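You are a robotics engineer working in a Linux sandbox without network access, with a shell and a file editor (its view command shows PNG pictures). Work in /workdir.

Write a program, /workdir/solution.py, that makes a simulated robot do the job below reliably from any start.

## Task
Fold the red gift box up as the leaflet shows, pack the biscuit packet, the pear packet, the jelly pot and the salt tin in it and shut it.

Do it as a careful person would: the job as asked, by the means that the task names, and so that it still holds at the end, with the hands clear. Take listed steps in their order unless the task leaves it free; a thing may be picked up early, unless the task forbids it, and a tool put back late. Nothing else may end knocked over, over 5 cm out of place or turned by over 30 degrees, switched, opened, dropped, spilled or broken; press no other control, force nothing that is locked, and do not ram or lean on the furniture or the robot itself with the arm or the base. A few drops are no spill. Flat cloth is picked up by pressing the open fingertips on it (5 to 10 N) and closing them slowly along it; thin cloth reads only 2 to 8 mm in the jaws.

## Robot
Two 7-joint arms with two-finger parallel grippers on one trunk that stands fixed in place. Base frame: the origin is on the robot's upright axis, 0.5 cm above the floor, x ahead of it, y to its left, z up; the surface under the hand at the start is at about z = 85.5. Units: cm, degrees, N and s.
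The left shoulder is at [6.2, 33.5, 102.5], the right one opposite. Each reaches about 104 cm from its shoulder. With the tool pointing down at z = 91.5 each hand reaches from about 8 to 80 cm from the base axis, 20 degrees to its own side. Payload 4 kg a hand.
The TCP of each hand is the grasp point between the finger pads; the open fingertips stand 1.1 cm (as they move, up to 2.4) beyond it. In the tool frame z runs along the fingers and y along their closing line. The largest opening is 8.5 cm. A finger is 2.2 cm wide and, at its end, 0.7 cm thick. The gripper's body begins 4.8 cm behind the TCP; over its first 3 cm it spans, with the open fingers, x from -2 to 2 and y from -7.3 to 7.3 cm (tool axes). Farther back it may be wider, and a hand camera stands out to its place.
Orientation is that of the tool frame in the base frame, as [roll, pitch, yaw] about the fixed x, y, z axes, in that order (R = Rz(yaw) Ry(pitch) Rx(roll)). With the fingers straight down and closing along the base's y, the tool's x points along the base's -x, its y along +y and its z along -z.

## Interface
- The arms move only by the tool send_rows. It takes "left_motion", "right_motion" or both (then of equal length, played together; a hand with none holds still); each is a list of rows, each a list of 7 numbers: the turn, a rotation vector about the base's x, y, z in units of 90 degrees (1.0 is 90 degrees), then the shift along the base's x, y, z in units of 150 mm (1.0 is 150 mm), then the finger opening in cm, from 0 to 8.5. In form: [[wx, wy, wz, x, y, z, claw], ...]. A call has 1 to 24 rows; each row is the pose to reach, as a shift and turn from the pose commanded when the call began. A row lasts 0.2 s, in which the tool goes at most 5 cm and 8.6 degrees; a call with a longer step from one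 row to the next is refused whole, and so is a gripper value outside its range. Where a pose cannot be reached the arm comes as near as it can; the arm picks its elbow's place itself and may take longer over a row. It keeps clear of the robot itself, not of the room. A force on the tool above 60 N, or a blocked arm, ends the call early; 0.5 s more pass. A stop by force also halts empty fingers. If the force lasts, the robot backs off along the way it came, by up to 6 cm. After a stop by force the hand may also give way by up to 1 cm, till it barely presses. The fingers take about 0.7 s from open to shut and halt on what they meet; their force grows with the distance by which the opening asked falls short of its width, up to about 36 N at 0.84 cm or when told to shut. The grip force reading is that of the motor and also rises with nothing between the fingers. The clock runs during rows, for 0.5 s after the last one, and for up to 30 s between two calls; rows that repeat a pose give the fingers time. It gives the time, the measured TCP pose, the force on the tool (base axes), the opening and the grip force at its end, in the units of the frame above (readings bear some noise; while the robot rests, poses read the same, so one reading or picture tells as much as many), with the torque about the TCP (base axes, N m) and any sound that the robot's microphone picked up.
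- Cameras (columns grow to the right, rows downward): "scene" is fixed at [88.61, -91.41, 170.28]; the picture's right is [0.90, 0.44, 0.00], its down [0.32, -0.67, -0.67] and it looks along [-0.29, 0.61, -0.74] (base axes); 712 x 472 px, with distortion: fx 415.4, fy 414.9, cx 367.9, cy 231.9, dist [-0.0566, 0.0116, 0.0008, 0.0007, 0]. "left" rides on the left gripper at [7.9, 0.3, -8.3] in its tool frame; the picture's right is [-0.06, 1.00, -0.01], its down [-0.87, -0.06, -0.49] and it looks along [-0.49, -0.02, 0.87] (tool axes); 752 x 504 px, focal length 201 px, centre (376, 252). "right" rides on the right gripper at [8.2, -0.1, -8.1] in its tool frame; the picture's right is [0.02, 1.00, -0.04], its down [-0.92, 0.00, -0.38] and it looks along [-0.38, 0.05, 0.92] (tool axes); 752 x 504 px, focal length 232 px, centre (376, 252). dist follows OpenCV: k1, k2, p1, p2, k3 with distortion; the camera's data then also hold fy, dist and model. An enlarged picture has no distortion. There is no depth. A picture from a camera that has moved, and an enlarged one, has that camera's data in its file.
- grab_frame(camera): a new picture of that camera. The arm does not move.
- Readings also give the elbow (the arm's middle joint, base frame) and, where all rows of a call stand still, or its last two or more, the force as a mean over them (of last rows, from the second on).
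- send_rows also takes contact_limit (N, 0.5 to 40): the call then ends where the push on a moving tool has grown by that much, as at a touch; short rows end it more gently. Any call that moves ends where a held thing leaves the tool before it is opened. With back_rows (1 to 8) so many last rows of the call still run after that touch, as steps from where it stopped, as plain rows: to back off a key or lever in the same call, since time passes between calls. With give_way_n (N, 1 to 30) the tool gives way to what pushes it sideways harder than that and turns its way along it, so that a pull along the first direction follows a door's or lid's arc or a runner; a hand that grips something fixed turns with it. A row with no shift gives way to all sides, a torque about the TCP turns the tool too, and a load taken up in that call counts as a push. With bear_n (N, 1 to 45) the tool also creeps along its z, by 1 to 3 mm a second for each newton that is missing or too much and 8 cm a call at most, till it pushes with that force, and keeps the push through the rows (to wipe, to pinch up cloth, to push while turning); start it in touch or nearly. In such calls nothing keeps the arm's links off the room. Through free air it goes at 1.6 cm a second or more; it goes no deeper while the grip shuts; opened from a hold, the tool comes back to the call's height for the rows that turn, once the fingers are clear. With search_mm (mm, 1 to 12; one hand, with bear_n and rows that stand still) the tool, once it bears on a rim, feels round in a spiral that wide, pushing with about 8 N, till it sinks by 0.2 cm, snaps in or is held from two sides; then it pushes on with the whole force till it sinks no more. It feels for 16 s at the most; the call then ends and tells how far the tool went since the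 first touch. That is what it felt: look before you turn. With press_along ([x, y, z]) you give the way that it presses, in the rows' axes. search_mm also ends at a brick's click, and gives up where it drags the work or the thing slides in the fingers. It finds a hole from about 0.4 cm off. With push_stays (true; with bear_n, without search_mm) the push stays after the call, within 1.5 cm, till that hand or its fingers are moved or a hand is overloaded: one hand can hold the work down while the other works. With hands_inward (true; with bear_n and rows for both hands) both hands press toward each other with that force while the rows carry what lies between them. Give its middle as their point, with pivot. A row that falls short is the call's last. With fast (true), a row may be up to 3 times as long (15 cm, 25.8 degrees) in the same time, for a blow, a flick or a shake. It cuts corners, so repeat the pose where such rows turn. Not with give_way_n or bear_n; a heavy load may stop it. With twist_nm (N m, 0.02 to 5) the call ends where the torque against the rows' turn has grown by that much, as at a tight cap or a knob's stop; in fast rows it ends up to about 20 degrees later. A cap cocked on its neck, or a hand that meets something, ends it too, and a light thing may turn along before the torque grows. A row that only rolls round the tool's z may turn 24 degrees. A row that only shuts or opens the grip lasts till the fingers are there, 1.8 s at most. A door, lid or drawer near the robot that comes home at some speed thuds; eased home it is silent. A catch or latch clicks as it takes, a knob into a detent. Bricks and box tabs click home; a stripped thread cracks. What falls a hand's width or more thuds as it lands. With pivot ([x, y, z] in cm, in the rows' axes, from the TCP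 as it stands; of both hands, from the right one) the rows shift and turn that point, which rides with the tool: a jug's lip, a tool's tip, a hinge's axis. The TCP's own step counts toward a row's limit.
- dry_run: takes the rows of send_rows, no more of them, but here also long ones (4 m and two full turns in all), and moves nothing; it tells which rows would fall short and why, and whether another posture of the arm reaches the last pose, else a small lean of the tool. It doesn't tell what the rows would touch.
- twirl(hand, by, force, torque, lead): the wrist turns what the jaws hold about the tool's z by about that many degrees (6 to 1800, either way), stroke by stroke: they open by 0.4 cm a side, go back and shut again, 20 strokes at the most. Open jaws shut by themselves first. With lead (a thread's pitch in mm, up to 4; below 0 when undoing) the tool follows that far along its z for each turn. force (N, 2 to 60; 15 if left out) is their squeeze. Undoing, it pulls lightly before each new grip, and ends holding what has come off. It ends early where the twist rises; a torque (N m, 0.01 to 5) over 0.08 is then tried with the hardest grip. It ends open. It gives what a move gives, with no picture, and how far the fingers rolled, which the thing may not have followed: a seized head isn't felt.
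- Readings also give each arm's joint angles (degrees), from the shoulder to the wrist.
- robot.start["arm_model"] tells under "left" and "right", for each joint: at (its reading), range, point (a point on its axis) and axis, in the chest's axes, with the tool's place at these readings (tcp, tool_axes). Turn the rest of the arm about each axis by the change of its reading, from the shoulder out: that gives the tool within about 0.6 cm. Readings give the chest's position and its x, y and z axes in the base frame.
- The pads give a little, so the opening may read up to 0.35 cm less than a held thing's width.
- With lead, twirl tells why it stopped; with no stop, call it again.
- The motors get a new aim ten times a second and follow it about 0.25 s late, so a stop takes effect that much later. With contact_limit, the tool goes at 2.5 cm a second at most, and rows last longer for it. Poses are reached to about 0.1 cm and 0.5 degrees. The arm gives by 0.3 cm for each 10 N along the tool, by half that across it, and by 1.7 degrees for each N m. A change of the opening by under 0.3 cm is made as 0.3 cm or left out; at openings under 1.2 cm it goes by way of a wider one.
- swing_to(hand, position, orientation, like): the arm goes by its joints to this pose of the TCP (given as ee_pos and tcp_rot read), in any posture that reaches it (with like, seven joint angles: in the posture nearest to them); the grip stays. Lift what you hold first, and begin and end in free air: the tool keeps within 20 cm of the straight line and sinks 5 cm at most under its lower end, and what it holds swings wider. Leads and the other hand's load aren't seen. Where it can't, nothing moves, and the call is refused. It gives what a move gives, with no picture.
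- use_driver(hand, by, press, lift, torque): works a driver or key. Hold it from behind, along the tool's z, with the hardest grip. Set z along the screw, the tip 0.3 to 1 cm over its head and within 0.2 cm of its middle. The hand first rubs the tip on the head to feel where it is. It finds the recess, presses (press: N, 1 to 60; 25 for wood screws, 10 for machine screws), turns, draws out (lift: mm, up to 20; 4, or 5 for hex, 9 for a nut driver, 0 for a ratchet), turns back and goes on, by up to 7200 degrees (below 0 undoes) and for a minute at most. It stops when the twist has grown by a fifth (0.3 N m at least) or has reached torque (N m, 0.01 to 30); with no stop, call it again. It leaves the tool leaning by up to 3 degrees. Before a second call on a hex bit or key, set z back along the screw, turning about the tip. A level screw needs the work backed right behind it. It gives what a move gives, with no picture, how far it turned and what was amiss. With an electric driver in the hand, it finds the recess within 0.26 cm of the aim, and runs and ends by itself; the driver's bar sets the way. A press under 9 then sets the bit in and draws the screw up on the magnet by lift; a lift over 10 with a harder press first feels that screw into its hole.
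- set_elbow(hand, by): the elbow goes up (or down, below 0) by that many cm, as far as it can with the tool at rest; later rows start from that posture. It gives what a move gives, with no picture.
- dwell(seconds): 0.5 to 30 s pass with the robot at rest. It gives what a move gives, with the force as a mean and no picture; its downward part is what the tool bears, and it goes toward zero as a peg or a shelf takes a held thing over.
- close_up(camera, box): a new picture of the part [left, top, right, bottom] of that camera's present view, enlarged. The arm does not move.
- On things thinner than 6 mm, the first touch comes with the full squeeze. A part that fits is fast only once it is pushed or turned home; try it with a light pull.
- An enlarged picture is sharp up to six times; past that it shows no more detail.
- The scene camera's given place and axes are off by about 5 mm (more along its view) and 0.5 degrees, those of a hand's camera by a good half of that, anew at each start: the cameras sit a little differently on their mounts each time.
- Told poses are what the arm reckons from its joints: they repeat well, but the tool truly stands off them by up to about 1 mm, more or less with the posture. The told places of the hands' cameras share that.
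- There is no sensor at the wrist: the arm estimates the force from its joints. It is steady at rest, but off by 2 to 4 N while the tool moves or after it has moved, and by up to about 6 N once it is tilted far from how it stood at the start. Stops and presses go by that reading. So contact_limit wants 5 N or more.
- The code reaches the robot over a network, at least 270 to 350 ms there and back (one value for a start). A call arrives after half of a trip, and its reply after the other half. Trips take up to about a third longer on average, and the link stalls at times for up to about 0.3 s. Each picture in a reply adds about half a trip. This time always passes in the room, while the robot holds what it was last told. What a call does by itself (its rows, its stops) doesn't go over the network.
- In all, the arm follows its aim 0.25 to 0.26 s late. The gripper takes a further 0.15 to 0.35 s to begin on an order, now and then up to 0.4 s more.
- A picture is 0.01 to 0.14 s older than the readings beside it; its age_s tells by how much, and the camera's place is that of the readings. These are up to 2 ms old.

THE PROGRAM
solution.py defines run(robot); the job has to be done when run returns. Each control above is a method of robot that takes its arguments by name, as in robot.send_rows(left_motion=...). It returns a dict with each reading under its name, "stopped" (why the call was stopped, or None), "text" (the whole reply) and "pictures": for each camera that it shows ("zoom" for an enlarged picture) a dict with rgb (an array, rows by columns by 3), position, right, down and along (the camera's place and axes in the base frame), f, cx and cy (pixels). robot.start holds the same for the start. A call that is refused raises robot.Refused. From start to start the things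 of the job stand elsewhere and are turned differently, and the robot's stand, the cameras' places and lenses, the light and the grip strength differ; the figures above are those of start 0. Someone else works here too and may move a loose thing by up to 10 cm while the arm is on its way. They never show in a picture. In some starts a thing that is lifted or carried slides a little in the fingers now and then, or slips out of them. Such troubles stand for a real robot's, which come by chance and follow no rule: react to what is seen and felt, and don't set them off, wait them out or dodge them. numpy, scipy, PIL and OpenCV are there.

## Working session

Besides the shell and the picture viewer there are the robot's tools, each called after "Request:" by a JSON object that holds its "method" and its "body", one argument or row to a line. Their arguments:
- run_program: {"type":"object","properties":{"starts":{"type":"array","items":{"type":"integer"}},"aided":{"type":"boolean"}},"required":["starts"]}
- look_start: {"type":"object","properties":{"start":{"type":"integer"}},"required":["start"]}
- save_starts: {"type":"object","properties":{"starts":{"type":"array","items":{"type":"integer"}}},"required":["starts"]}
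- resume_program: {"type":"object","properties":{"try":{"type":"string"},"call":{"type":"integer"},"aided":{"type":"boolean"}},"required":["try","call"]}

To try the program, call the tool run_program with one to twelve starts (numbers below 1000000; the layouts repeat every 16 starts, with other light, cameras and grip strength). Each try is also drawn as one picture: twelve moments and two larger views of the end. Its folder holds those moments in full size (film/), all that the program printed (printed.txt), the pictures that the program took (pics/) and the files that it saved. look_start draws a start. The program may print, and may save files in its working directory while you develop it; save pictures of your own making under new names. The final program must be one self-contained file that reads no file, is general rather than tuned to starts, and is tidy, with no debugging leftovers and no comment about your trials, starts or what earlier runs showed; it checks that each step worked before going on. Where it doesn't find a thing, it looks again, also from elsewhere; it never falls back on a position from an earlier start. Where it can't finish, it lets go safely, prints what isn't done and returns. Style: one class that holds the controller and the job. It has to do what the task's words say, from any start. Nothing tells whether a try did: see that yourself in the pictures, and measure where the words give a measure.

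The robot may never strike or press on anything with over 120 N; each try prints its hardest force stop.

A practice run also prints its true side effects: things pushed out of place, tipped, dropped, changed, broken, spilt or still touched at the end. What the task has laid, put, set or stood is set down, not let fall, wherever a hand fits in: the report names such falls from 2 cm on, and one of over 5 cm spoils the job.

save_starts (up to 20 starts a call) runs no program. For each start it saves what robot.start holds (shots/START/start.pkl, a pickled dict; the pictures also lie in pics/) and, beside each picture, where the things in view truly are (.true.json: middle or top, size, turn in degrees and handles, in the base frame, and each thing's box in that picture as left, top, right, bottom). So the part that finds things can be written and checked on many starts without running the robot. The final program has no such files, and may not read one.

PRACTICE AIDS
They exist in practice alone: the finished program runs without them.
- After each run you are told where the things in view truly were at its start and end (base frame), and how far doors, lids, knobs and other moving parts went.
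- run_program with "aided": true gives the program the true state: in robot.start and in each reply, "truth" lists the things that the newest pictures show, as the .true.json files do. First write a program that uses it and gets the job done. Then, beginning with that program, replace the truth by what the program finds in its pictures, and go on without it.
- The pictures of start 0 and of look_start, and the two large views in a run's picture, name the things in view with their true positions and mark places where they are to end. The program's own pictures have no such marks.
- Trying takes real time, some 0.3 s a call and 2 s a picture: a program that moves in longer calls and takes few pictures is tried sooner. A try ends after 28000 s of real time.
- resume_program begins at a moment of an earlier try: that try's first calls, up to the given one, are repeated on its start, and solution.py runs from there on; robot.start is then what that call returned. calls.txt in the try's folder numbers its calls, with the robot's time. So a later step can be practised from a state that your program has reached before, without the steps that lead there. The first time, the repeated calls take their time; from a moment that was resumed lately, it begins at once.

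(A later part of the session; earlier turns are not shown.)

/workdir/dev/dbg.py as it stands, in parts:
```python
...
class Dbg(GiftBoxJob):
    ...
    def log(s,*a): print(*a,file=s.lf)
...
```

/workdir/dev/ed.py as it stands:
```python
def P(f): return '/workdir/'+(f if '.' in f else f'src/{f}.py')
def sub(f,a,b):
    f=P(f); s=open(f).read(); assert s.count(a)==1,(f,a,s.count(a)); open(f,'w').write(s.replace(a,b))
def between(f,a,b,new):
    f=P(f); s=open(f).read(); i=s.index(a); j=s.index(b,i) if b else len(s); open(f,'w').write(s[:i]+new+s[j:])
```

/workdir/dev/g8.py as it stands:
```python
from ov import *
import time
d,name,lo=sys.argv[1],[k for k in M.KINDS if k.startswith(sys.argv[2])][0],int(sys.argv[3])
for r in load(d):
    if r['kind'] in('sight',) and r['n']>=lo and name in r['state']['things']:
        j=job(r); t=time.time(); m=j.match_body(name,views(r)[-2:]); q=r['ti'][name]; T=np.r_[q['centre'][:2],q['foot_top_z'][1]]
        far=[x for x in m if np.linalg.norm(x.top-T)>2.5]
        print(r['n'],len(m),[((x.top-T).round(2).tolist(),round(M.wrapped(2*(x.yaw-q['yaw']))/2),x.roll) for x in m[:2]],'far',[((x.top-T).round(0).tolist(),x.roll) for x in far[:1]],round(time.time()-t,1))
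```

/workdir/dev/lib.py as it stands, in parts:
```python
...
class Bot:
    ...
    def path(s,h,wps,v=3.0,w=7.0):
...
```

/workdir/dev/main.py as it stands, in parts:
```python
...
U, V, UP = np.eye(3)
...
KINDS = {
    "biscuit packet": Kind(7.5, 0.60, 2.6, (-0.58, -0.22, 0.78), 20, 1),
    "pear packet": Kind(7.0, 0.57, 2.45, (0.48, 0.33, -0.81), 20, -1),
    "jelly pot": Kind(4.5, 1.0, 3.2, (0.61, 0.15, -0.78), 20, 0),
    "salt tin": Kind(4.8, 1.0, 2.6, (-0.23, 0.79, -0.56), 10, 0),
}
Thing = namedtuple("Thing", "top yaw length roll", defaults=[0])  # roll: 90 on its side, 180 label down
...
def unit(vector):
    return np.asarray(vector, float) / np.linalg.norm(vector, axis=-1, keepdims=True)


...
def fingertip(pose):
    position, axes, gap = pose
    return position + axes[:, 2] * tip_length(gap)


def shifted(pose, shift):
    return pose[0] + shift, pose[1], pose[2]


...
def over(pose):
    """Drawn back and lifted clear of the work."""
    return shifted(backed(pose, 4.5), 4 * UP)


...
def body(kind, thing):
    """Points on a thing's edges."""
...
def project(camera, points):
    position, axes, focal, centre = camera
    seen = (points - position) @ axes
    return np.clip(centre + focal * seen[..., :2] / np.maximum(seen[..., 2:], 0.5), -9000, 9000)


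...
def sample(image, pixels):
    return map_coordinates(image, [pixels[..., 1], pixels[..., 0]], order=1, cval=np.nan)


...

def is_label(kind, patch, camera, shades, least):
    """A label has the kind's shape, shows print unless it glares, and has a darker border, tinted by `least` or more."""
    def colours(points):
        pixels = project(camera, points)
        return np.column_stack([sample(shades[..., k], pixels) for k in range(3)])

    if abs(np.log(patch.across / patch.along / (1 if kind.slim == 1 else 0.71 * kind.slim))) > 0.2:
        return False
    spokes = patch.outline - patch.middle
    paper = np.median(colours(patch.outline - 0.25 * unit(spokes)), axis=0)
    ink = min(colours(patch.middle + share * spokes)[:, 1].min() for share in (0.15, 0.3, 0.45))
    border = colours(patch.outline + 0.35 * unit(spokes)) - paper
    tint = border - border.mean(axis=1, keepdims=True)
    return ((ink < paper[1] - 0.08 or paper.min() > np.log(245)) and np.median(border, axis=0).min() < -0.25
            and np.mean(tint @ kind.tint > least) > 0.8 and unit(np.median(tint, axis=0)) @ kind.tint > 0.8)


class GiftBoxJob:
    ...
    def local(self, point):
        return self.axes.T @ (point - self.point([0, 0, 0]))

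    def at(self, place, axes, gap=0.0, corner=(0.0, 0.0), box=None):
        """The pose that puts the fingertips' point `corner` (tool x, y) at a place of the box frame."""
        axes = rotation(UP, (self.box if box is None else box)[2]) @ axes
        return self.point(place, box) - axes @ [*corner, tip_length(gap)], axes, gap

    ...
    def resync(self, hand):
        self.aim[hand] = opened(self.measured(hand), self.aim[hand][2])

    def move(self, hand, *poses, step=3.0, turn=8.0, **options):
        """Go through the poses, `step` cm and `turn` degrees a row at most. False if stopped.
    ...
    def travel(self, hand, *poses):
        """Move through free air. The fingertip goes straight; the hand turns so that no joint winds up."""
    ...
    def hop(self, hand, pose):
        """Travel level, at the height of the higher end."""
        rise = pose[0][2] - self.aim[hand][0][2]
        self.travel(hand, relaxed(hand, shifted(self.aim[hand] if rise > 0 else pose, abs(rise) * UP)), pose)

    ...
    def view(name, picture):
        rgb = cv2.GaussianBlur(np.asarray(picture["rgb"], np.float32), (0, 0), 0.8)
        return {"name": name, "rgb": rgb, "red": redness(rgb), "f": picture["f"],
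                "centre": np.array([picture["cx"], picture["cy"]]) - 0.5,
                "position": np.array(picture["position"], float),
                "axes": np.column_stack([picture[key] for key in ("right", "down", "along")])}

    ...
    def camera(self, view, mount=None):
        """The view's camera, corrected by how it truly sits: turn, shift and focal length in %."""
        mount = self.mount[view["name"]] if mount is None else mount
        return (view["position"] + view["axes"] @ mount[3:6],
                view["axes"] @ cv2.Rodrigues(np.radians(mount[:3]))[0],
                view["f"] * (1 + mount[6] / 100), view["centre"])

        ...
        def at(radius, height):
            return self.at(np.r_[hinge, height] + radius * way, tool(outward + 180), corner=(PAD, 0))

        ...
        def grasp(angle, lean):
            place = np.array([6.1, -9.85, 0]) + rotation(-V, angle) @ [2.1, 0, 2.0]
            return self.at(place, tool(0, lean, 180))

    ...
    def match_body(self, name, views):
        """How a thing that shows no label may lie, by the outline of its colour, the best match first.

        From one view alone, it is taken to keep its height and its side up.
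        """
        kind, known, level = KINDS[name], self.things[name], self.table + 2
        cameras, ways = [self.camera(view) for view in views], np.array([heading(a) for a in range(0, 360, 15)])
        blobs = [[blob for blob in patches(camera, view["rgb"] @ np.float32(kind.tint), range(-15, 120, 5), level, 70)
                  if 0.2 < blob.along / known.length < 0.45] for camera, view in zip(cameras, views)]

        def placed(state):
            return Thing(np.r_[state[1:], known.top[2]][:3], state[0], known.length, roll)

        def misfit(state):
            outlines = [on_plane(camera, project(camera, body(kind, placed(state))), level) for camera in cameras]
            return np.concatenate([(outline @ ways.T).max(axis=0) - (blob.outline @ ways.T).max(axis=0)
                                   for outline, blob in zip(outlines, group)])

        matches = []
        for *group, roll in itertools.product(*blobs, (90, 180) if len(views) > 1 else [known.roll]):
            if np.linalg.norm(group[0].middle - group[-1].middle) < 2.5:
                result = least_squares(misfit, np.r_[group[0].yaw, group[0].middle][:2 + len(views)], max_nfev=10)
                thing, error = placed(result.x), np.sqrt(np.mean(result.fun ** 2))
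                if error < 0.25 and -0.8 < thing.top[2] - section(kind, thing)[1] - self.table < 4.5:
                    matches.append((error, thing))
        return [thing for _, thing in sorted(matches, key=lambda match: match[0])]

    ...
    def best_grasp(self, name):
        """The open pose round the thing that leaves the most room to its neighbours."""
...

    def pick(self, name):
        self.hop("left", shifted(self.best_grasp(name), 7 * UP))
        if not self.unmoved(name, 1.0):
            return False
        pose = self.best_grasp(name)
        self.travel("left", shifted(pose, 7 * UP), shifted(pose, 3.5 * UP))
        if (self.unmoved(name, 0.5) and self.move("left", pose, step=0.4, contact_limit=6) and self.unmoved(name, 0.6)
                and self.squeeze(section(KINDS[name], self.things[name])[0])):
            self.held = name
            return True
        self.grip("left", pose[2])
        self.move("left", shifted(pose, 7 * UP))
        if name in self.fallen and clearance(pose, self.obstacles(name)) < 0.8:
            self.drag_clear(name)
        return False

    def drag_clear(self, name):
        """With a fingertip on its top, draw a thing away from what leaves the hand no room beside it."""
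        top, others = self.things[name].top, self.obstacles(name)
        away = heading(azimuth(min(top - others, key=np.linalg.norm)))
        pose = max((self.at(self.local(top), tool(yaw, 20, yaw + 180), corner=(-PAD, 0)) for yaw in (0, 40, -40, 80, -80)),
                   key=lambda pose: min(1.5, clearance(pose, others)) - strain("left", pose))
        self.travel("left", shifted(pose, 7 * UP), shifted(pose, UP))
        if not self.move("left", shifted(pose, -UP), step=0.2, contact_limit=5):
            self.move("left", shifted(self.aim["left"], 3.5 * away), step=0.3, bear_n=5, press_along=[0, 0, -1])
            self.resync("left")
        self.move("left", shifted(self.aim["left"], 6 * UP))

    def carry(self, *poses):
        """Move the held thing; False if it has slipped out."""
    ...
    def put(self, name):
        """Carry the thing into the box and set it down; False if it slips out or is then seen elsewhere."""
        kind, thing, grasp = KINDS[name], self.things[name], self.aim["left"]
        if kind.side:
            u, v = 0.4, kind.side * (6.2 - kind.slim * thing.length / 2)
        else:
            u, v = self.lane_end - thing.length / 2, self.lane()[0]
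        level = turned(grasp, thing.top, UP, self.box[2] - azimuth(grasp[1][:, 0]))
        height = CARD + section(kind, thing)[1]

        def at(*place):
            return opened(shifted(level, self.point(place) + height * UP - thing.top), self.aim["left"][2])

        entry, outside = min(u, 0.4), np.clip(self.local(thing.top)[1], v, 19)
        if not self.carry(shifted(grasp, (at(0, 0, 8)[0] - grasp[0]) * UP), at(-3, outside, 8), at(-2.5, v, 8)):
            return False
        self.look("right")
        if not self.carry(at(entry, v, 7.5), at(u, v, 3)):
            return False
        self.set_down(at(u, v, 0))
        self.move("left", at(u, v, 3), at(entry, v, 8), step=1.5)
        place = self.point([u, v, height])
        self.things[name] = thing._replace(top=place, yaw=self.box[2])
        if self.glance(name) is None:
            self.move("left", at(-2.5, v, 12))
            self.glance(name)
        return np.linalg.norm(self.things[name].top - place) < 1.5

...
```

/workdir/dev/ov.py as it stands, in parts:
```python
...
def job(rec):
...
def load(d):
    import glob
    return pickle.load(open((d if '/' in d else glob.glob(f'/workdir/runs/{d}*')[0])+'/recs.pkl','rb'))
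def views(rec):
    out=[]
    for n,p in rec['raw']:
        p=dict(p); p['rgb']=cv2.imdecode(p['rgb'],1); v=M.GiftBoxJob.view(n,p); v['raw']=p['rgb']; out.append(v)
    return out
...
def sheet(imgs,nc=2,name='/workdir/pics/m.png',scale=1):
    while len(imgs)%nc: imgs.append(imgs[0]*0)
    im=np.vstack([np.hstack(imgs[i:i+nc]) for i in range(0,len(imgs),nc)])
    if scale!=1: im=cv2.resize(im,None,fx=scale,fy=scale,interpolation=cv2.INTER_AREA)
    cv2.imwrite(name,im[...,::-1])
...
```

Request:
{"method": "resume_program", "body": {
  "try": "060_start74",
  "call": 318,
  "aided": true
}}

```text
start 74: the program ran to its end; ended at 1252 s after 243 calls; force stops 0; side effects: none; picture: runs/062_start74/film.png
truly, at the start (base frame, cm): red gift box middle [49.6, -19.5, 86.0], turned -122.0 degrees; biscuit packet middle [55.8, 22.8, 88.3], turned -122.0 degrees; red gift box inside top [50.0, -19.7, 86.1], turned -122.0 degrees; pear packet middle [52.1, 14.1, 88.3], turned 145.0 degrees; jelly pot middle [46.6, 22.7, 88.7], turned 173.0 degrees; salt tin middle [44.6, 16.8, 88.4], turned 17.0 degrees; red gift box front wall middle [42.0, -14.8, 86.0], turned to 0.0 degrees (shut 90.0, open 0.0); red gift box right front ear middle [35.5, -25.5, 86.0], turned to -0.0 degrees (shut 90.0, open 0.0); red gift box left front ear middle [48.7, -4.2, 86.0], turned to -0.0 degrees (shut 90.0, open 0.0); serving board middle [49.5, 19.5, 86.5], turned -101.0 degrees; red gift box right outer wall middle [42.8, -30.5, 86.0], turned to 0.0 degrees (shut 90.0, open 0.0); red gift box left outer wall middle [56.5, -8.4, 86.0], turned to 0.0 degrees (shut 90.0, open 0.0); red gift box right wall top middle [41.2, -33.2, 86.0], turned to 0.0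 degrees (shut 90.0, open 0.0); red gift box left wall top middle [58.1, -5.8, 86.0], turned to 0.0 degrees (shut 90.0, open 0.0); red gift box right inner wall middle [39.5, -35.8, 86.0], turned to 0.0 degrees (shut 90.0, open 0.0); red gift box back wall middle [57.3, -24.2, 86.0], turned to -0.0 degrees (shut 90.0, open 0.0)
truly, at the end (base frame, cm): red gift box middle [52.1, -12.3, 86.0], turned -91.0 degrees; biscuit packet middle [52.6, -6.2, 87.3], turned 178.0 degrees; pear packet middle [52.2, -18.8, 87.3], turned -180.0 degrees; salt tin middle [76.3, -46.7, 88.2], turned -101.0 degrees; red gift box left lid wing middle [52.2, -3.3, 94.1], turned to 95.9 degrees (shut 90.0, open 0.0); serving board middle [49.5, 19.5, 86.5], turned -101.0 degrees; red gift box left wall top middle [52.3, -2.5, 91.8], turned to 89.7 degrees (shut 90.0, open 0.0); red gift box right lid wing middle [51.7, -21.5, 94.1], turned to 93.1 degrees (shut 90.0, open 0.0); red gift box left outer wall middle [52.3, -2.2, 88.9], turned to 89.6 degrees (shut 90.0, open 0.0); red gift box left inner wall middle [52.3, -2.7, 89.0], turned to 90.2 degrees (shut 90.0, open 0.0); red gift box right wall top middle [51.9, -22.2, 91.8], turned to 90.4 degrees (shut 90.0, open 0.0); red gift box tuck flap middle [47.2, -12.2, 97.4], turned to 89.7 degrees (shut 90.0, open 0.0); red gift box lid middle [53.5, -12.4, 95.6], turned to 50.0 degrees (shut 90.0, open 0.0); red gift box right outer wall middle [51.8, -22.4, 88.9], turned to 89.6 degrees (shut 90.0, open 0.0); juice glass middle [70.4, 11.2, 90.2], turned 99.0 degrees; juice glass middle [68.8, 2.8, 90.2], turned 61.0 degrees
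truly, parts that move: red gift box front wall turns from 90 (shut) to 0 (open) degrees: 0 at the start, 0 to 89.7 on the way, 89.7 at the end; red gift box right front ear turns from 90 (shut) to 0 (open) degrees: -0 at the start, -0 to 89.5 on the way, 89.5 at the end; red gift box left front ear turns from 90 (shut) to 0 (open) degrees: -0 at the start, -0 to 89.5 on the way, 89.5 at the end; red gift box right outer wall turns from 90 (shut) to 0 (open) degrees: 0 at the start, 0 to 89.6 on the way, 89.6 at the end; red gift box left outer wall turns from 90 (shut) to 0 (open) degrees: 0 at the start, 0 to 89.6 on the way, 89.6 at the end; red gift box right wall top turns from 90 (shut) to 0 (open) degrees: 0 at the start, 0 to 90.5 on the way, 90.4 at the end; red gift box left wall top turns from 90 (shut) to 0 (open) degrees: 0 at the start, 0 to 89.8 on the way, 89.7 at the end; red gift box right inner wall turns from 90 (shut) to 0 (open) degrees: 0 at the start, 0 to 90 on the way, 89.9 at the end
FAILED RuntimeError("the lid doesn't stay shut")
```

```bash
cd /workdir; W=150 ./lg 062_start74 330 470 | grep -v "hop/travel" | sed 's/ box\[[^]]*\]t0//; s/ D[0-9]*//' | head -130
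```

```text
GLANCE 0.0 pear[0.07, -0.02, 0.21]L-0.02y-0R180/180
331 pick l[-2.1,15.2,2.2] F[0,1,2] g4.35 !STOP stopped in row 9 (left hand): the force on the tool changed by as much
332 pick/grip l[-2.1,15.2,2.2] F[0,1,2] g4.35
333 pick l[-2.1,15.4,8.4] F[1,2,0] g4.35
334 drag_clear/travel l[-1.1,15.4,4.1] F[2,0,0] g0.0
335 pick/drag_clear l[-1.1,15.4,2.8] F[0,0,1] g0.0 !STOP stopped in row 8 (left hand): the force on the tool changed by as muc
336 pick/drag_clear l[-2.2,18.5,2.8] F[1,-2,5] g0.0 pear[-3.3,18.4,1.2]y-1t180
337 pick/drag_clear l[-2.2,18.7,8.6] F[0,1,1] g0.0 pear[-3.6,18.6,1.2]y-1t180
338  l[-2.2,18.7,14.5] F[1,0,0] g0.0
SIGHT bisc[-0.09, -0.02, 0.09]L-0.00y-0 pear[0.04, -0.02, 0.35]L-0.02y-1R180/180 salt[-0.01, -0.12, 0.08]L-0.02
GLANCE 0.1 pear[0.11, -0.03, 0.35]L-0.02y0R180/180
346 pick/travel l[-3.4,18.6,5.4] F[2,1,0] g5.76
GLANCE 0.1 pear[0.16, -0.01, 0.35]L-0.02y0R180/180
348 pick l[-3.3,18.6,1.9] F[0,1,1] g5.76
GLANCE 0.0 pear[0.2, -0.02, 0.35]L-0.02y1R180/180
350 squeeze/grip l[-3.2,18.6,1.6] F[0,1,1] g3.84
351 squeeze/grip l[-3.3,18.5,1.6] F[1,1,1] g3.69/6.7
352 put/carry l[-3.3,18.6,9.4] F[1,1,0] g3.69/6.9 pear[-3.6,18.6,9.0]y-1t180
353 put/carry l[-2.9,18.5,9.3] F[0,2,0] g3.69/6.9 pear[-3.2,18.6,8.9]y0t180
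354 put/carry l[-2.4,-4.3,9.3] F[0,1,-1] g3.69/6.5 pear[-2.6,-4.3,8.9]y0t180
LOOK [0.03, 0.09, 0.34] moved [-0.0, 0.1, -0.3] []
357 put/carry l[0.5,-4.4,8.9] F[-1,-1,-1] g3.69/6.7 pear[0.2,-4.4,8.5]y0t180
358 put/carry l[0.5,-4.4,4.4] F[0,0,-1] g3.69/6.9 pear[0.2,-4.3,4.0]y0t180
359 put/set_down l[0.5,-4.4,1.8] F[-1,0,1] g3.69/6.7 pear[0.2,-4.4,1.4]y0t180 !STOP stopped in row 10 (left hand): the force on the tool changed b
360 set_down/grip l[0.5,-4.4,1.9] F[0,0,1] g4.32
361 put l[0.5,-4.3,9.4] F[1,1,0] g4.32
GLANCE 0.2 pear[-0.0, -0.07, -0.07]L-0.02y-0R180/180
363 spread_packets/travel l[0.6,-0.3,9.0] F[1,0,0] g0.0
LOOK [0.01, 0.1, -0.05] moved [-0.1, -0.1, 0.4] []
366 spread_packets l[0.6,-0.3,4.1] F[0,0,0] g0.0
367 spread_packets l[0.6,-0.3,1.0] F[1,0,1] g0.0 LFE=90
368 spread_packets l[0.6,-0.3,1.1] F[0,0,1] g5.79 bisc[0.5,6.2,1.4]y-1t0 pear[0.3,-6.4,1.4]y1t180
369 spread_packets/grip l[0.7,-0.3,0.7] F[0,0,1] g3.0
370 spread_packets l[0.5,-0.3,9.0] F[0,1,-1] g3.0
371 travel l[-3.0,19.0,10.0] F[1,1,1] g3.0
SIGHT jell[-0.0, -0.1, 0.02]L0.09 salt[0.0, -0.1, 0.06]L-0.01
GLANCE 0.0 jell[0.04, -0.07, 0.02]L0.09
378 pick/travel l[-6.4,35.0,6.3] F[1,0,1] g6.51
GLANCE 0.0 jell[0.04, -0.03, 0.02]L0.09
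380 pick l[-6.4,35.0,2.8] F[2,0,0] g6.51
GLANCE 0.1 jell[0.17, 0.03, 0.02]L0.09
382 squeeze/grip l[-6.3,35.1,2.4] F[1,0,0] g4.59
383 squeeze/grip l[-6.3,35.1,2.4] F[1,0,0] g4.35/1.1
384 squeeze/grip l[-6.3,35.1,2.4] F[1,0,0] g4.35/16.6
385  l[-6.4,35.1,10.3] F[0,1,-1] g4.35/17.9 jell[-6.6,34.9,10.8]y-6t0
386  l[-2.1,19.0,7.2] F[0,0,-1] g4.35/16.8 jell[-2.4,19.1,7.7]y-40t0
387  l[-0.7,19.1,8.8] F[2,2,-1] g4.35/17.6 jell[-1.3,19.1,8.8]y-58t58
388 grip l[-1.6,19.1,8.9] F[2,2,-1] g8.04 jell[1.4,19.9,1.7]y-30t0
390  l[-2.4,19.0,16.0] F[1,1,1] g8.04
SIGHT salt[0.02, -0.11, -0.02]L-0.01
SIGHT bisc[-0.1, -0.13, 0.04]L-0.01y-1 jell[-0.05, -0.02, 0.05]L0.18 salt[-0.01, -0.11, 0.08]L-0.01
GLANCE 0.1 jell[0.01, -0.02, 0.05]L0.18
402 pick/travel l[1.5,19.9,5.1] F[0,1,0] g6.6
GLANCE 0.1 jell[-0.05, -0.05, 0.05]L0.18
404 pick l[1.5,19.9,1.7] F[0,-1,1] g6.6
GLANCE 0.0 jell[-0.02, -0.02, 0.05]L0.18
406 squeeze/grip l[1.7,20.1,1.6] F[-1,1,5] g4.71/1.6
407 squeeze/grip l[1.7,20.1,1.6] F[-1,3,7] g4.47/2.1
408 squeeze/grip l[1.7,20.0,1.6] F[0,2,7] g4.35/17.4
409 put/carry l[1.6,19.9,9.2] F[0,0,1] g3.99 jell[0.2,19.2,1.7]y-18t0 !STOP stopped in row 5 (left hand): the held thing left the tool; the comman
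410 squeeze/grip l[1.6,19.9,9.2] F[0,0,1] g3.72
411 squeeze/grip l[1.6,19.9,9.1] F[0,0,1] g3.39
412 squeeze/grip l[1.7,19.9,9.1] F[0,0,1] g3.12
413 squeeze/grip l[1.7,19.9,9.1] F[0,0,1] g2.79
414 squeeze/grip l[1.7,19.9,9.1] F[0,0,1] g2.52
415  l[1.7,19.9,15.1] F[1,0,-1] g2.52
SIGHT bisc[-0.09, -0.16, 0.03]L-0.01y-0 jell[-0.05, 0.01, -0.01]L0.14 salt[-0.03, -0.06, -0.01]L-0.02
GLANCE 0.0 jell[-0.04, -0.0, -0.01]L0.14
422 pick/travel l[0.2,19.2,5.1] F[0,0,2] g6.57
GLANCE 0.0 jell[-0.04, 0.0, -0.01]L0.14
424 pick l[0.2,19.2,1.6] F[-2,2,1] g6.6
GLANCE 0.0 jell[-0.03, -0.02, -0.01]L0.14
426 squeeze/grip l[0.4,19.2,1.2] F[-1,1,1] g4.68
427 squeeze/grip l[0.4,19.2,1.2] F[1,0,0] g4.41
428 squeeze/grip l[0.4,19.1,1.2] F[1,0,0] g4.32/17.2
429 put/carry l[0.5,19.2,9.2] F[0,1,0] g4.32/17.3 jell[0.2,19.3,9.7]y-16t0
430 put/carry l[-2.7,19.0,9.3] F[1,-1,0] g4.32/17.5 jell[-3.0,19.1,9.7]y-12t0
431 put/carry l[-2.3,-0.4,9.2] F[1,1,-1] g4.32/16.5 jell[-2.5,-0.3,9.7]y-12t0
LOOK [-0.01, 0.09, 0.14] moved [0.0, 0.0, -0.2] []
434 put/carry l[0.6,-0.3,8.7] F[-1,1,0] g4.32/17.4 jell[0.4,-0.3,9.2]y-12t0
435 put/carry l[3.2,-0.3,4.2] F[0,-1,0] g4.32/17.2 jell[3.0,-0.4,4.7]y-12t0
436 put/set_down l[3.2,-0.4,1.4] F[0,0,2] g4.32/17.3 jell[3.0,-0.4,1.8]y-12t0
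437 set_down/grip l[3.1,-0.3,1.3] F[0,0,1] g4.95
438 put l[0.6,-0.3,9.3] F[1,0,0] g4.95
GLANCE 0.0 jell[-0.1, 0.02, -0.12]L0.14
440 travel l[-3.0,19.0,10.0] F[0,1,2] g3.03
SIGHT salt[0.01, -0.07, -0.03]L0.01
GLANCE 0.0 salt[0.01, -0.04, -0.03]L0.01
447 pick/travel l[-8.5,29.1,6.1] F[1,0,0] g6.72
GLANCE 0.0 salt[0.01, -0.06, -0.03]L0.01
449 pick l[-8.5,29.0,2.6] F[1,1,1] g6.72
GLANCE 0.0 salt[0.01, -0.07, -0.03]L0.01
451 squeeze/grip l[-8.5,29.0,2.2] F[1,1,1] g4.83
452 squeeze/grip l[-8.4,29.0,2.2] F[1,1,1] g4.65/2.5
453 squeeze/grip l[-8.4,29.0,2.2] F[1,1,2] g4.65/18.0
454  l[-8.4,29.0,10.2] F[1,1,0] g4.65/18.0 salt[-8.6,29.0,10.5]y18t0
455  l[-2.0,19.0,7.3] F[0,0,0] g4.65/17.0 salt[-2.2,19.0,7.6]y17t0
456  l[-0.3,18.9,9.1] F[1,2,-2] g4.65/17.8 salt[-0.7,19.0,9.0]y45t72
457 grip l[-1.2,19.1,9.2] F[1,1,-1] g8.01 salt[20.6,-8.8,2.3]y-68t89
458 wait salt[24.4,-33.8,2.3]y80t89
459  l[-2.2,19.0,16.1] F[0,1,0] g8.01
SIGHT
SIGHT bisc[-0.08, -0.16, 0.01]L-0.00y-0 jell[-0.08, -0.01, 0.03]L0.01
```

```bash
cd /workdir; W=150 ./lg 062_start74 468 565 | grep -v "hop/travel\|park" | sed 's/ box\[[^]]*\]t0//; s/ D[0-9]*//' | head -70
```

```text
SIGHT bisc[-0.08, -0.16, 0.01]L-0.00y-0 jell[-0.08, -0.01, 0.03]L0.01
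SIGHT bisc[-0.1, -0.14, -0.01]L0.01y-1 pear[-0.05, -0.01, 0.3]L-0.02y-1R180/180 jell[-0.12, -0.01, 0.08]L0.02 salt[-20.68, 33.92, -1.92]L0.01R180/89
GLANCE None salt[-20.68, 33.92, -1.92]L0.01R180/89
475 pick/travel l[3.1,-0.3,5.3] F[-1,-1,2] g5.4 LID=-33
GLANCE None salt[-20.68, 33.92, -1.92]L0.01R180/89
477 pick l[3.1,-0.3,1.6] F[1,1,3] g5.4 LID=-38
GLANCE None salt[-20.68, 33.92, -1.92]L0.01R180/89
479 squeeze/grip l[3.2,-0.3,1.6] F[1,1,3] g4.8
480 squeeze/grip l[3.2,-0.3,1.5] F[0,1,3] g4.53
481 squeeze/grip l[3.2,-0.3,1.5] F[0,1,2] g4.35/17.2
482 put/carry l[3.1,-0.3,9.0] F[0,-1,-1] g4.35/17.8 TF=90 LID=-24 jell[2.9,-0.4,9.3]y-12t1
483 put/carry l[-2.9,-0.3,9.1] F[0,0,0] g4.35/17.0 jell[-3.0,-0.3,9.4]y-19t1
484 put/carry l[-2.3,-0.3,9.0] F[0,1,0] g4.35/17.5 jell[-2.5,-0.3,9.3]y-19t1
LOOK [-0.02, 0.09, 0.16] moved [0.0, -0.0, -0.0] []
487 put/carry l[-1.9,-0.3,8.5] F[-1,0,0] g4.35/17.7 jell[-2.1,-0.3,8.8]y-19t1
488 put/carry l[-2.0,-0.3,4.0] F[-1,-1,0] g4.35/17.6 jell[-2.2,-0.3,4.3]y-19t1
489 put/set_down l[-1.9,-0.3,1.5] F[-1,1,1] g4.35/17.6 jell[-2.1,-0.3,1.9]y-19t1 !STOP stopped in row 10 (left hand): the force on the tool change
490 set_down/grip l[-1.9,-0.3,1.6] F[0,1,0] g4.95
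491 put l[-2.0,-0.4,9.1] F[1,0,0] g4.95
GLANCE None salt[-25.76, 34.01, -2.32]L0.01R180/89
493 put l[-2.4,-0.3,13.1] F[0,0,1] g4.95
GLANCE 0.4 salt[-26.12, 34.08, -2.32]L0.01R180/89
495 travel l[-3.0,18.9,10.0] F[0,0,0] g2.97
LOOK [-0.08, 0.12, 0.65] moved [0.1, -0.0, -0.5] [('LID', -24, None)]
501 lower_lid/travel r[15.1,0.0,24.2] F[0,1,-1] g0.0
502 lower_lid r[15.2,-0.1,14.7] F[0,1,0] g0.0
503 lower_lid r[4.8,-0.0,15.7] F[1,0,-1] g0.0 LID=12 BW=91
504 lower_lid r[-2.2,-0.1,8.7] F[-1,1,0] g0.0 LID=73 bisc[-0.3,6.2,1.4]y-0t0 pear[-0.3,-6.4,1.4]y2t180 jell[-2.8,-0.3,1.9]y-18
505 lower_lid r[-2.5,-0.1,7.5] F[0,1,0] g0.0 TF=82 LID=81
507 lower_lid r[7.2,-0.1,19.2] F[-1,1,-1] g0.0 LID=51
LOOK [0.09, 0.11, 0.38] moved [-0.7, 0.0, 0.3] [('LID', 55, 50.8)]
513 tuck_in/travel r[8.8,0.0,14.0] F[0,2,-1] g0.0
514 tuck_in r[7.6,-0.0,3.0] F[0,1,-1] g0.0
515 tuck_in/travel l[-8.7,-0.1,16.9] F[-1,-1,1] g0.0
516 tuck_in l[-6.3,-0.1,7.2] F[-1,0,0] g0.0
517 tuck_in l[-7.3,-0.1,6.6] F[0,-1,1] g0.0 TF=90
518 tuck_in l[-5.9,-0.1,15.6] F[0,-1,-1] g0.0
519 tuck_in r[8.8,-0.0,14.1] F[0,1,-2] g0.0
LOOK [0.09, 0.1, 0.38] moved [-0.0, 0.0, -0.0] [('LID', 53, 50.5)]
525 tuck_in/travel r[8.8,-0.1,14.1] F[-1,0,-1] g0.0
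526 tuck_in/travel r[8.6,0.1,14.0] F[-1,0,-1] g0.0
527 tuck_in r[7.6,0.2,3.0] F[1,1,-1] g0.0
528 tuck_in/travel l[-8.7,-0.1,17.0] F[1,0,1] g0.0
529 tuck_in l[-5.9,-0.1,7.6] F[-1,-1,0] g0.0 TF=114 LID=57
530 tuck_in l[-7.1,0.0,6.5] F[1,-1,1] g0.0 TF=92 LID=50
531 tuck_in l[-5.8,-0.0,15.6] F[1,-1,-1] g0.0 TF=90
532 tuck_in r[8.7,0.1,14.0] F[-1,0,-1] g0.0
LOOK [0.08, 0.08, 0.35] moved [0.0, 0.0, 0.0] [('LID', 52, 50.3)]
538 tuck_in/travel r[8.7,0.0,13.9] F[0,0,0] g0.0
539 tuck_in r[7.5,0.2,2.9] F[0,0,-1] g0.0
540 tuck_in/travel l[-8.8,-0.1,16.9] F[-1,0,-1] g0.0
541 tuck_in l[-5.7,-0.0,7.5] F[-1,0,1] g0.0 TF=117 LID=58
542 tuck_in l[-6.8,-0.1,6.4] F[1,0,0] g0.0 TF=96 LID=50
543 tuck_in l[-5.9,0.0,15.6] F[1,-2,-1] g0.0 TF=90
544 tuck_in r[8.7,0.1,14.0] F[0,0,-2] g0.0
LOOK [0.06, 0.09, 0.37] moved [0.0, -0.0, -0.0] [('LID', 52, 49.8)]
550 tuck_in/travel r[8.7,0.1,13.9] F[-1,1,0] g0.0
551 tuck_in r[7.5,0.1,3.0] F[0,1,-1] g0.0
552 tuck_in/travel l[-8.8,-0.1,17.0] F[-1,0,0] g0.0
553 tuck_in l[-5.9,-0.0,7.6] F[-1,0,1] g0.0 TF=114 LID=58
554 tuck_in l[-7.1,0.0,6.5] F[1,-1,0] g0.0 TF=92 LID=50
555 tuck_in l[-5.9,0.0,15.6] F[-1,1,0] g0.0 TF=90
556 tuck_in r[8.6,0.2,13.8] F[0,0,-2] g0.0
LOOK [0.05, 0.08, 0.37] moved [0.0, 0.0, 0.0] [('LID', 52, 50.0)]
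Traceback (most recent call last):
  File "solution.py", line 1551, in go
    try: fn()
         ~~^^
  File "solution.py", line 1574, in fn
    j.shut()
```

View /workdir/runs/062_start74/film.png

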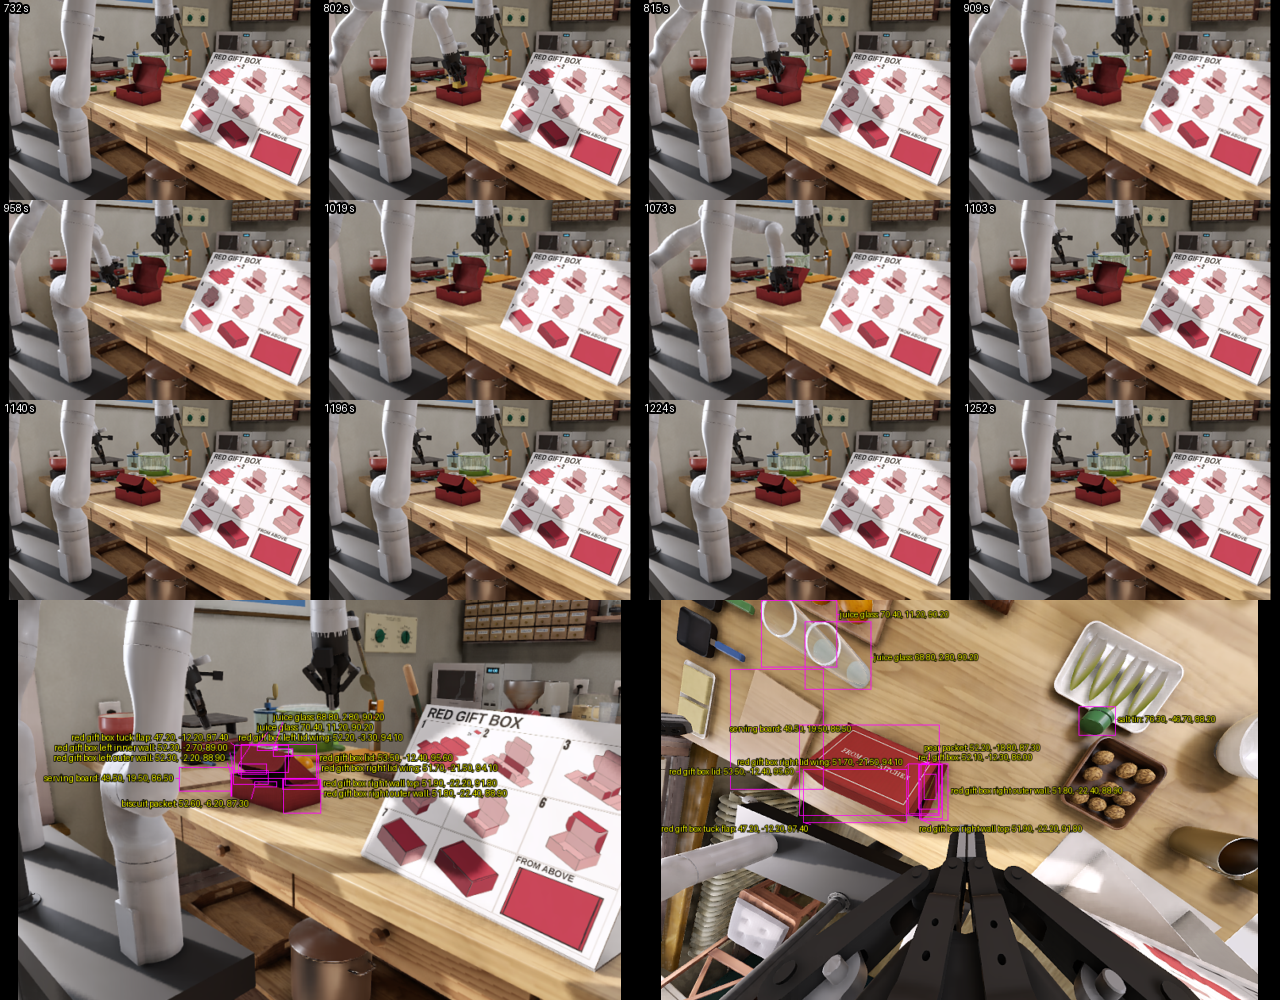

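```bash
cd /workdir/dev; cat > g10.py <<'E'
from ov import *
import glob
imgs=[]
for d in sorted(glob.glob('/workdir/runs/060_*'))[:8]:
    rs=[r for r in load(d) if r['kind']=='sight']
    if not rs: continue
    r=rs[0]; j=job(r); v=views(r)[-1]; cam=j.camera(v); o=d[-2:]
    for name,k in M.KINDS.items():
        q=r['ti'][name]; T=np.r_[q['centre'][:2],q['foot_top_z'][1]]
        b=M.body(k,M.Thing(T,q['yaw'],q['size'][0])); mid=(b[:40]+b[40:])/2; p=mid[np.argsort(np.linalg.norm(mid-cam[0],axis=1))[:5]]
        def tint(p):
            px=M.project(cam,p); c=np.log(np.median([M.sample(v['rgb'][...,i],px) for i in range(3)],axis=1)+8); c-=c.mean(); return f"{c@k.tint:.2f}/{M.unit(c)@k.tint:.2f}"
        o+=f" {name[:4]} side {tint(p)} rim {tint(T+(b[:40]-T)*0.9)}"
        c=M.project(cam,T).astype(int); x0,y0=np.clip(c-[50,50],0,[752-100,504-100]); imgs.append(cv2.resize(v['raw'][y0:y0+100,x0:x0+100],None,fx=1.3,fy=1.3))
    print(o)
sheet(imgs[:16],8)
E
python3 g10.py
```

```text
74 bisc side 0.47/0.98 rim 0.49/0.97 pear side 0.72/1.00 rim 0.60/1.00 jell side 0.38/1.00 rim 0.35/1.00 salt side 0.34/0.95 rim 0.33/0.96
78 bisc side 0.30/1.00 rim 0.41/0.99 pear side 0.64/1.00 rim 0.80/0.99 jell side 0.56/1.00 rim 0.53/0.99 salt side 0.39/0.84 rim 0.36/0.98
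79 bisc side 0.28/0.97 rim 0.52/0.99 pear side 0.74/1.00 rim 0.76/1.00 jell side 0.64/1.00 rim 0.50/0.99 salt side 0.12/0.45 rim 0.26/0.99
81 bisc side 0.23/0.98 rim 0.33/0.99 pear side 1.04/1.00 rim 0.28/0.99 jell side 1.00/1.00 rim 0.23/1.00 salt side 0.28/0.70 rim 0.16/0.86
85 bisc side 0.01/0.56 rim 0.42/0.98 pear side 0.58/1.00 rim 0.54/1.00 jell side 0.72/0.99 rim 0.47/1.00 salt side 0.33/0.93 rim 0.27/0.99
86 bisc side 0.36/0.97 rim 0.40/0.95 pear side 0.73/1.00 rim 0.56/1.00 jell side 0.99/1.00 rim 0.50/0.98 salt side 0.28/0.94 rim 0.37/0.99
87 bisc side 0.31/0.95 rim 0.54/0.93 pear side 0.91/1.00 rim 0.85/1.00 jell side 0.67/1.00 rim 0.43/1.00 salt side 0.40/0.76 rim 0.35/0.98
```

View /workdir/pics/m.png

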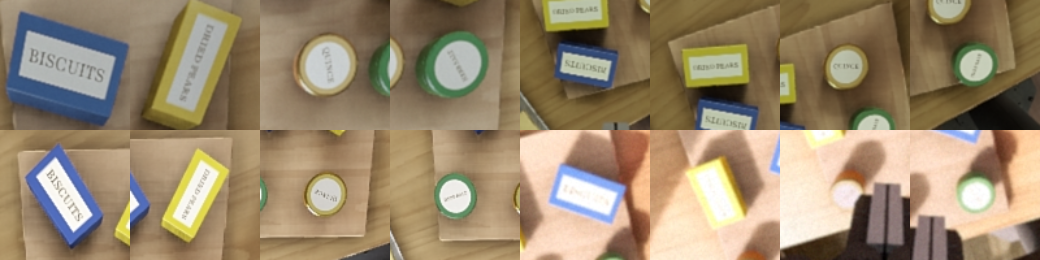

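```bash
cd /workdir; python3 - <<'E'
import sys; sys.path.insert(0,'dev')
from ed import *
sub('1_head','''def is_label(kind, patch, camera, shades, least):
    """A label has the kind's shape, shows print unless it glares, and has a darker border, tinted by `least` or more."""
    def colours(points):
        pixels = project(camera, points)
        return np.column_stack([sample(shades[..., k], pixels) for k in range(3)])

''','''def colours_at(camera, shades, points):
    pixels = project(camera, points)
    return np.column_stack([sample(shades[..., k], pixels) for k in range(3)])


def is_body(kind, patch, camera, shades):
    """A thing that shows no label has about the kind's size, and its tint all over."""
    colour = np.median(colours_at(camera, shades, (patch.outline + patch.middle) / 2), axis=0)
    tint = colour - colour.mean()
    return 0.2 < patch.along / kind.length < 0.45 and tint @ kind.tint > max(0.15, 0.7 * np.linalg.norm(tint))


def is_label(kind, patch, camera, shades, least):
    """A label has the kind's shape, shows print unless it glares, and has a darker border, tinted by `least` or more."""
    colours = functools.partial(colours_at, camera, shades)
''')
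sub('5_pack','''if 0.2 < blob.along / known.length < 0.45]''','''if is_body(kind, blob, camera, np.log(view["rgb"] + 8))]''')
sub('5_pack','''    def pick(self, name):
        self.hop("left", shifted(self.best_grasp(name), 7 * UP))
''','''    def hover(self, pose, height=7.0):
        """Higher up and, over the box, far enough to the front to pass the tuck flap."""
        u, v, _ = self.local(fingertip(pose))
        return shifted(pose, self.axes @ [(abs(v) < 10) * np.clip(0.6 - u, -4, 0), 0, height])

    def pick(self, name):
        self.hop("left", self.hover(self.best_grasp(name)))
''')
sub('5_pack','''self.travel("left", shifted(pose, 7 * UP), shifted(pose, 3.5 * UP))''','''self.travel("left", self.hover(pose), shifted(pose, 3.5 * UP))''')
sub('5_pack','''        self.move("left", shifted(pose, 7 * UP))
''','''        self.move("left", shifted(pose, 3.5 * UP), self.hover(pose))
''')
sub('5_pack','''self.travel("left", shifted(pose, 7 * UP), shifted(pose, UP))''','''self.travel("left", self.hover(pose), shifted(pose, UP))''')
sub('5_pack','''            self.resync("left")
        self.move("left", shifted(self.aim["left"], 6 * UP))
''','''            self.resync("left")
        self.move("left", self.hover(self.aim["left"]))
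''')
sub('5_pack','''        if not self.carry(shifted(grasp, (at(0, 0, 8)[0] - grasp[0]) * UP), at(-3, outside, 8), at(-2.5, v, 8)):''','''        if not self.carry(self.hover(grasp, at(0, 0, 8)[0][2] - grasp[0][2]), at(-3, outside, 8), at(-2.5, v, 8)):''')
E
./build; cd dev; OMP_NUM_THREADS=1 python3 g8.py 060_start74 pear 310 | cut -c1-60 | head -4;  OMP_NUM_THREADS=1 python3 g8.py 062_start74 salt 455 | cut -c1-160; cd ..;  timeout 500 python3 dev/chk.py "[0,5]" 2>&1 | grep -v "The box is" | cut -c1-260 | tail; cp -r src src_bak5
```

```text
318 60 [([-0.04, 0.0, 0.11], -1, 180), ([-0.05, -0.06, -0.02
322 57 [([-0.06, -0.06, -0.05], -1, 180), ([-0.06, 0.03, 0.1
326 57 [([-0.04, -0.06, -0.04], -1, 180), ([-0.04, -0.12, -0
330 13 [([0.01, -0.39, -0.41], -1, 180), ([-0.02, -0.31, -0.
463 0 [] far [] 0.1
468 0 [] far [] 0.6
472 0 [] far [] 0.9
0 t829 
5 t844 r:let_go(j3) r:park(j3,swing)
```

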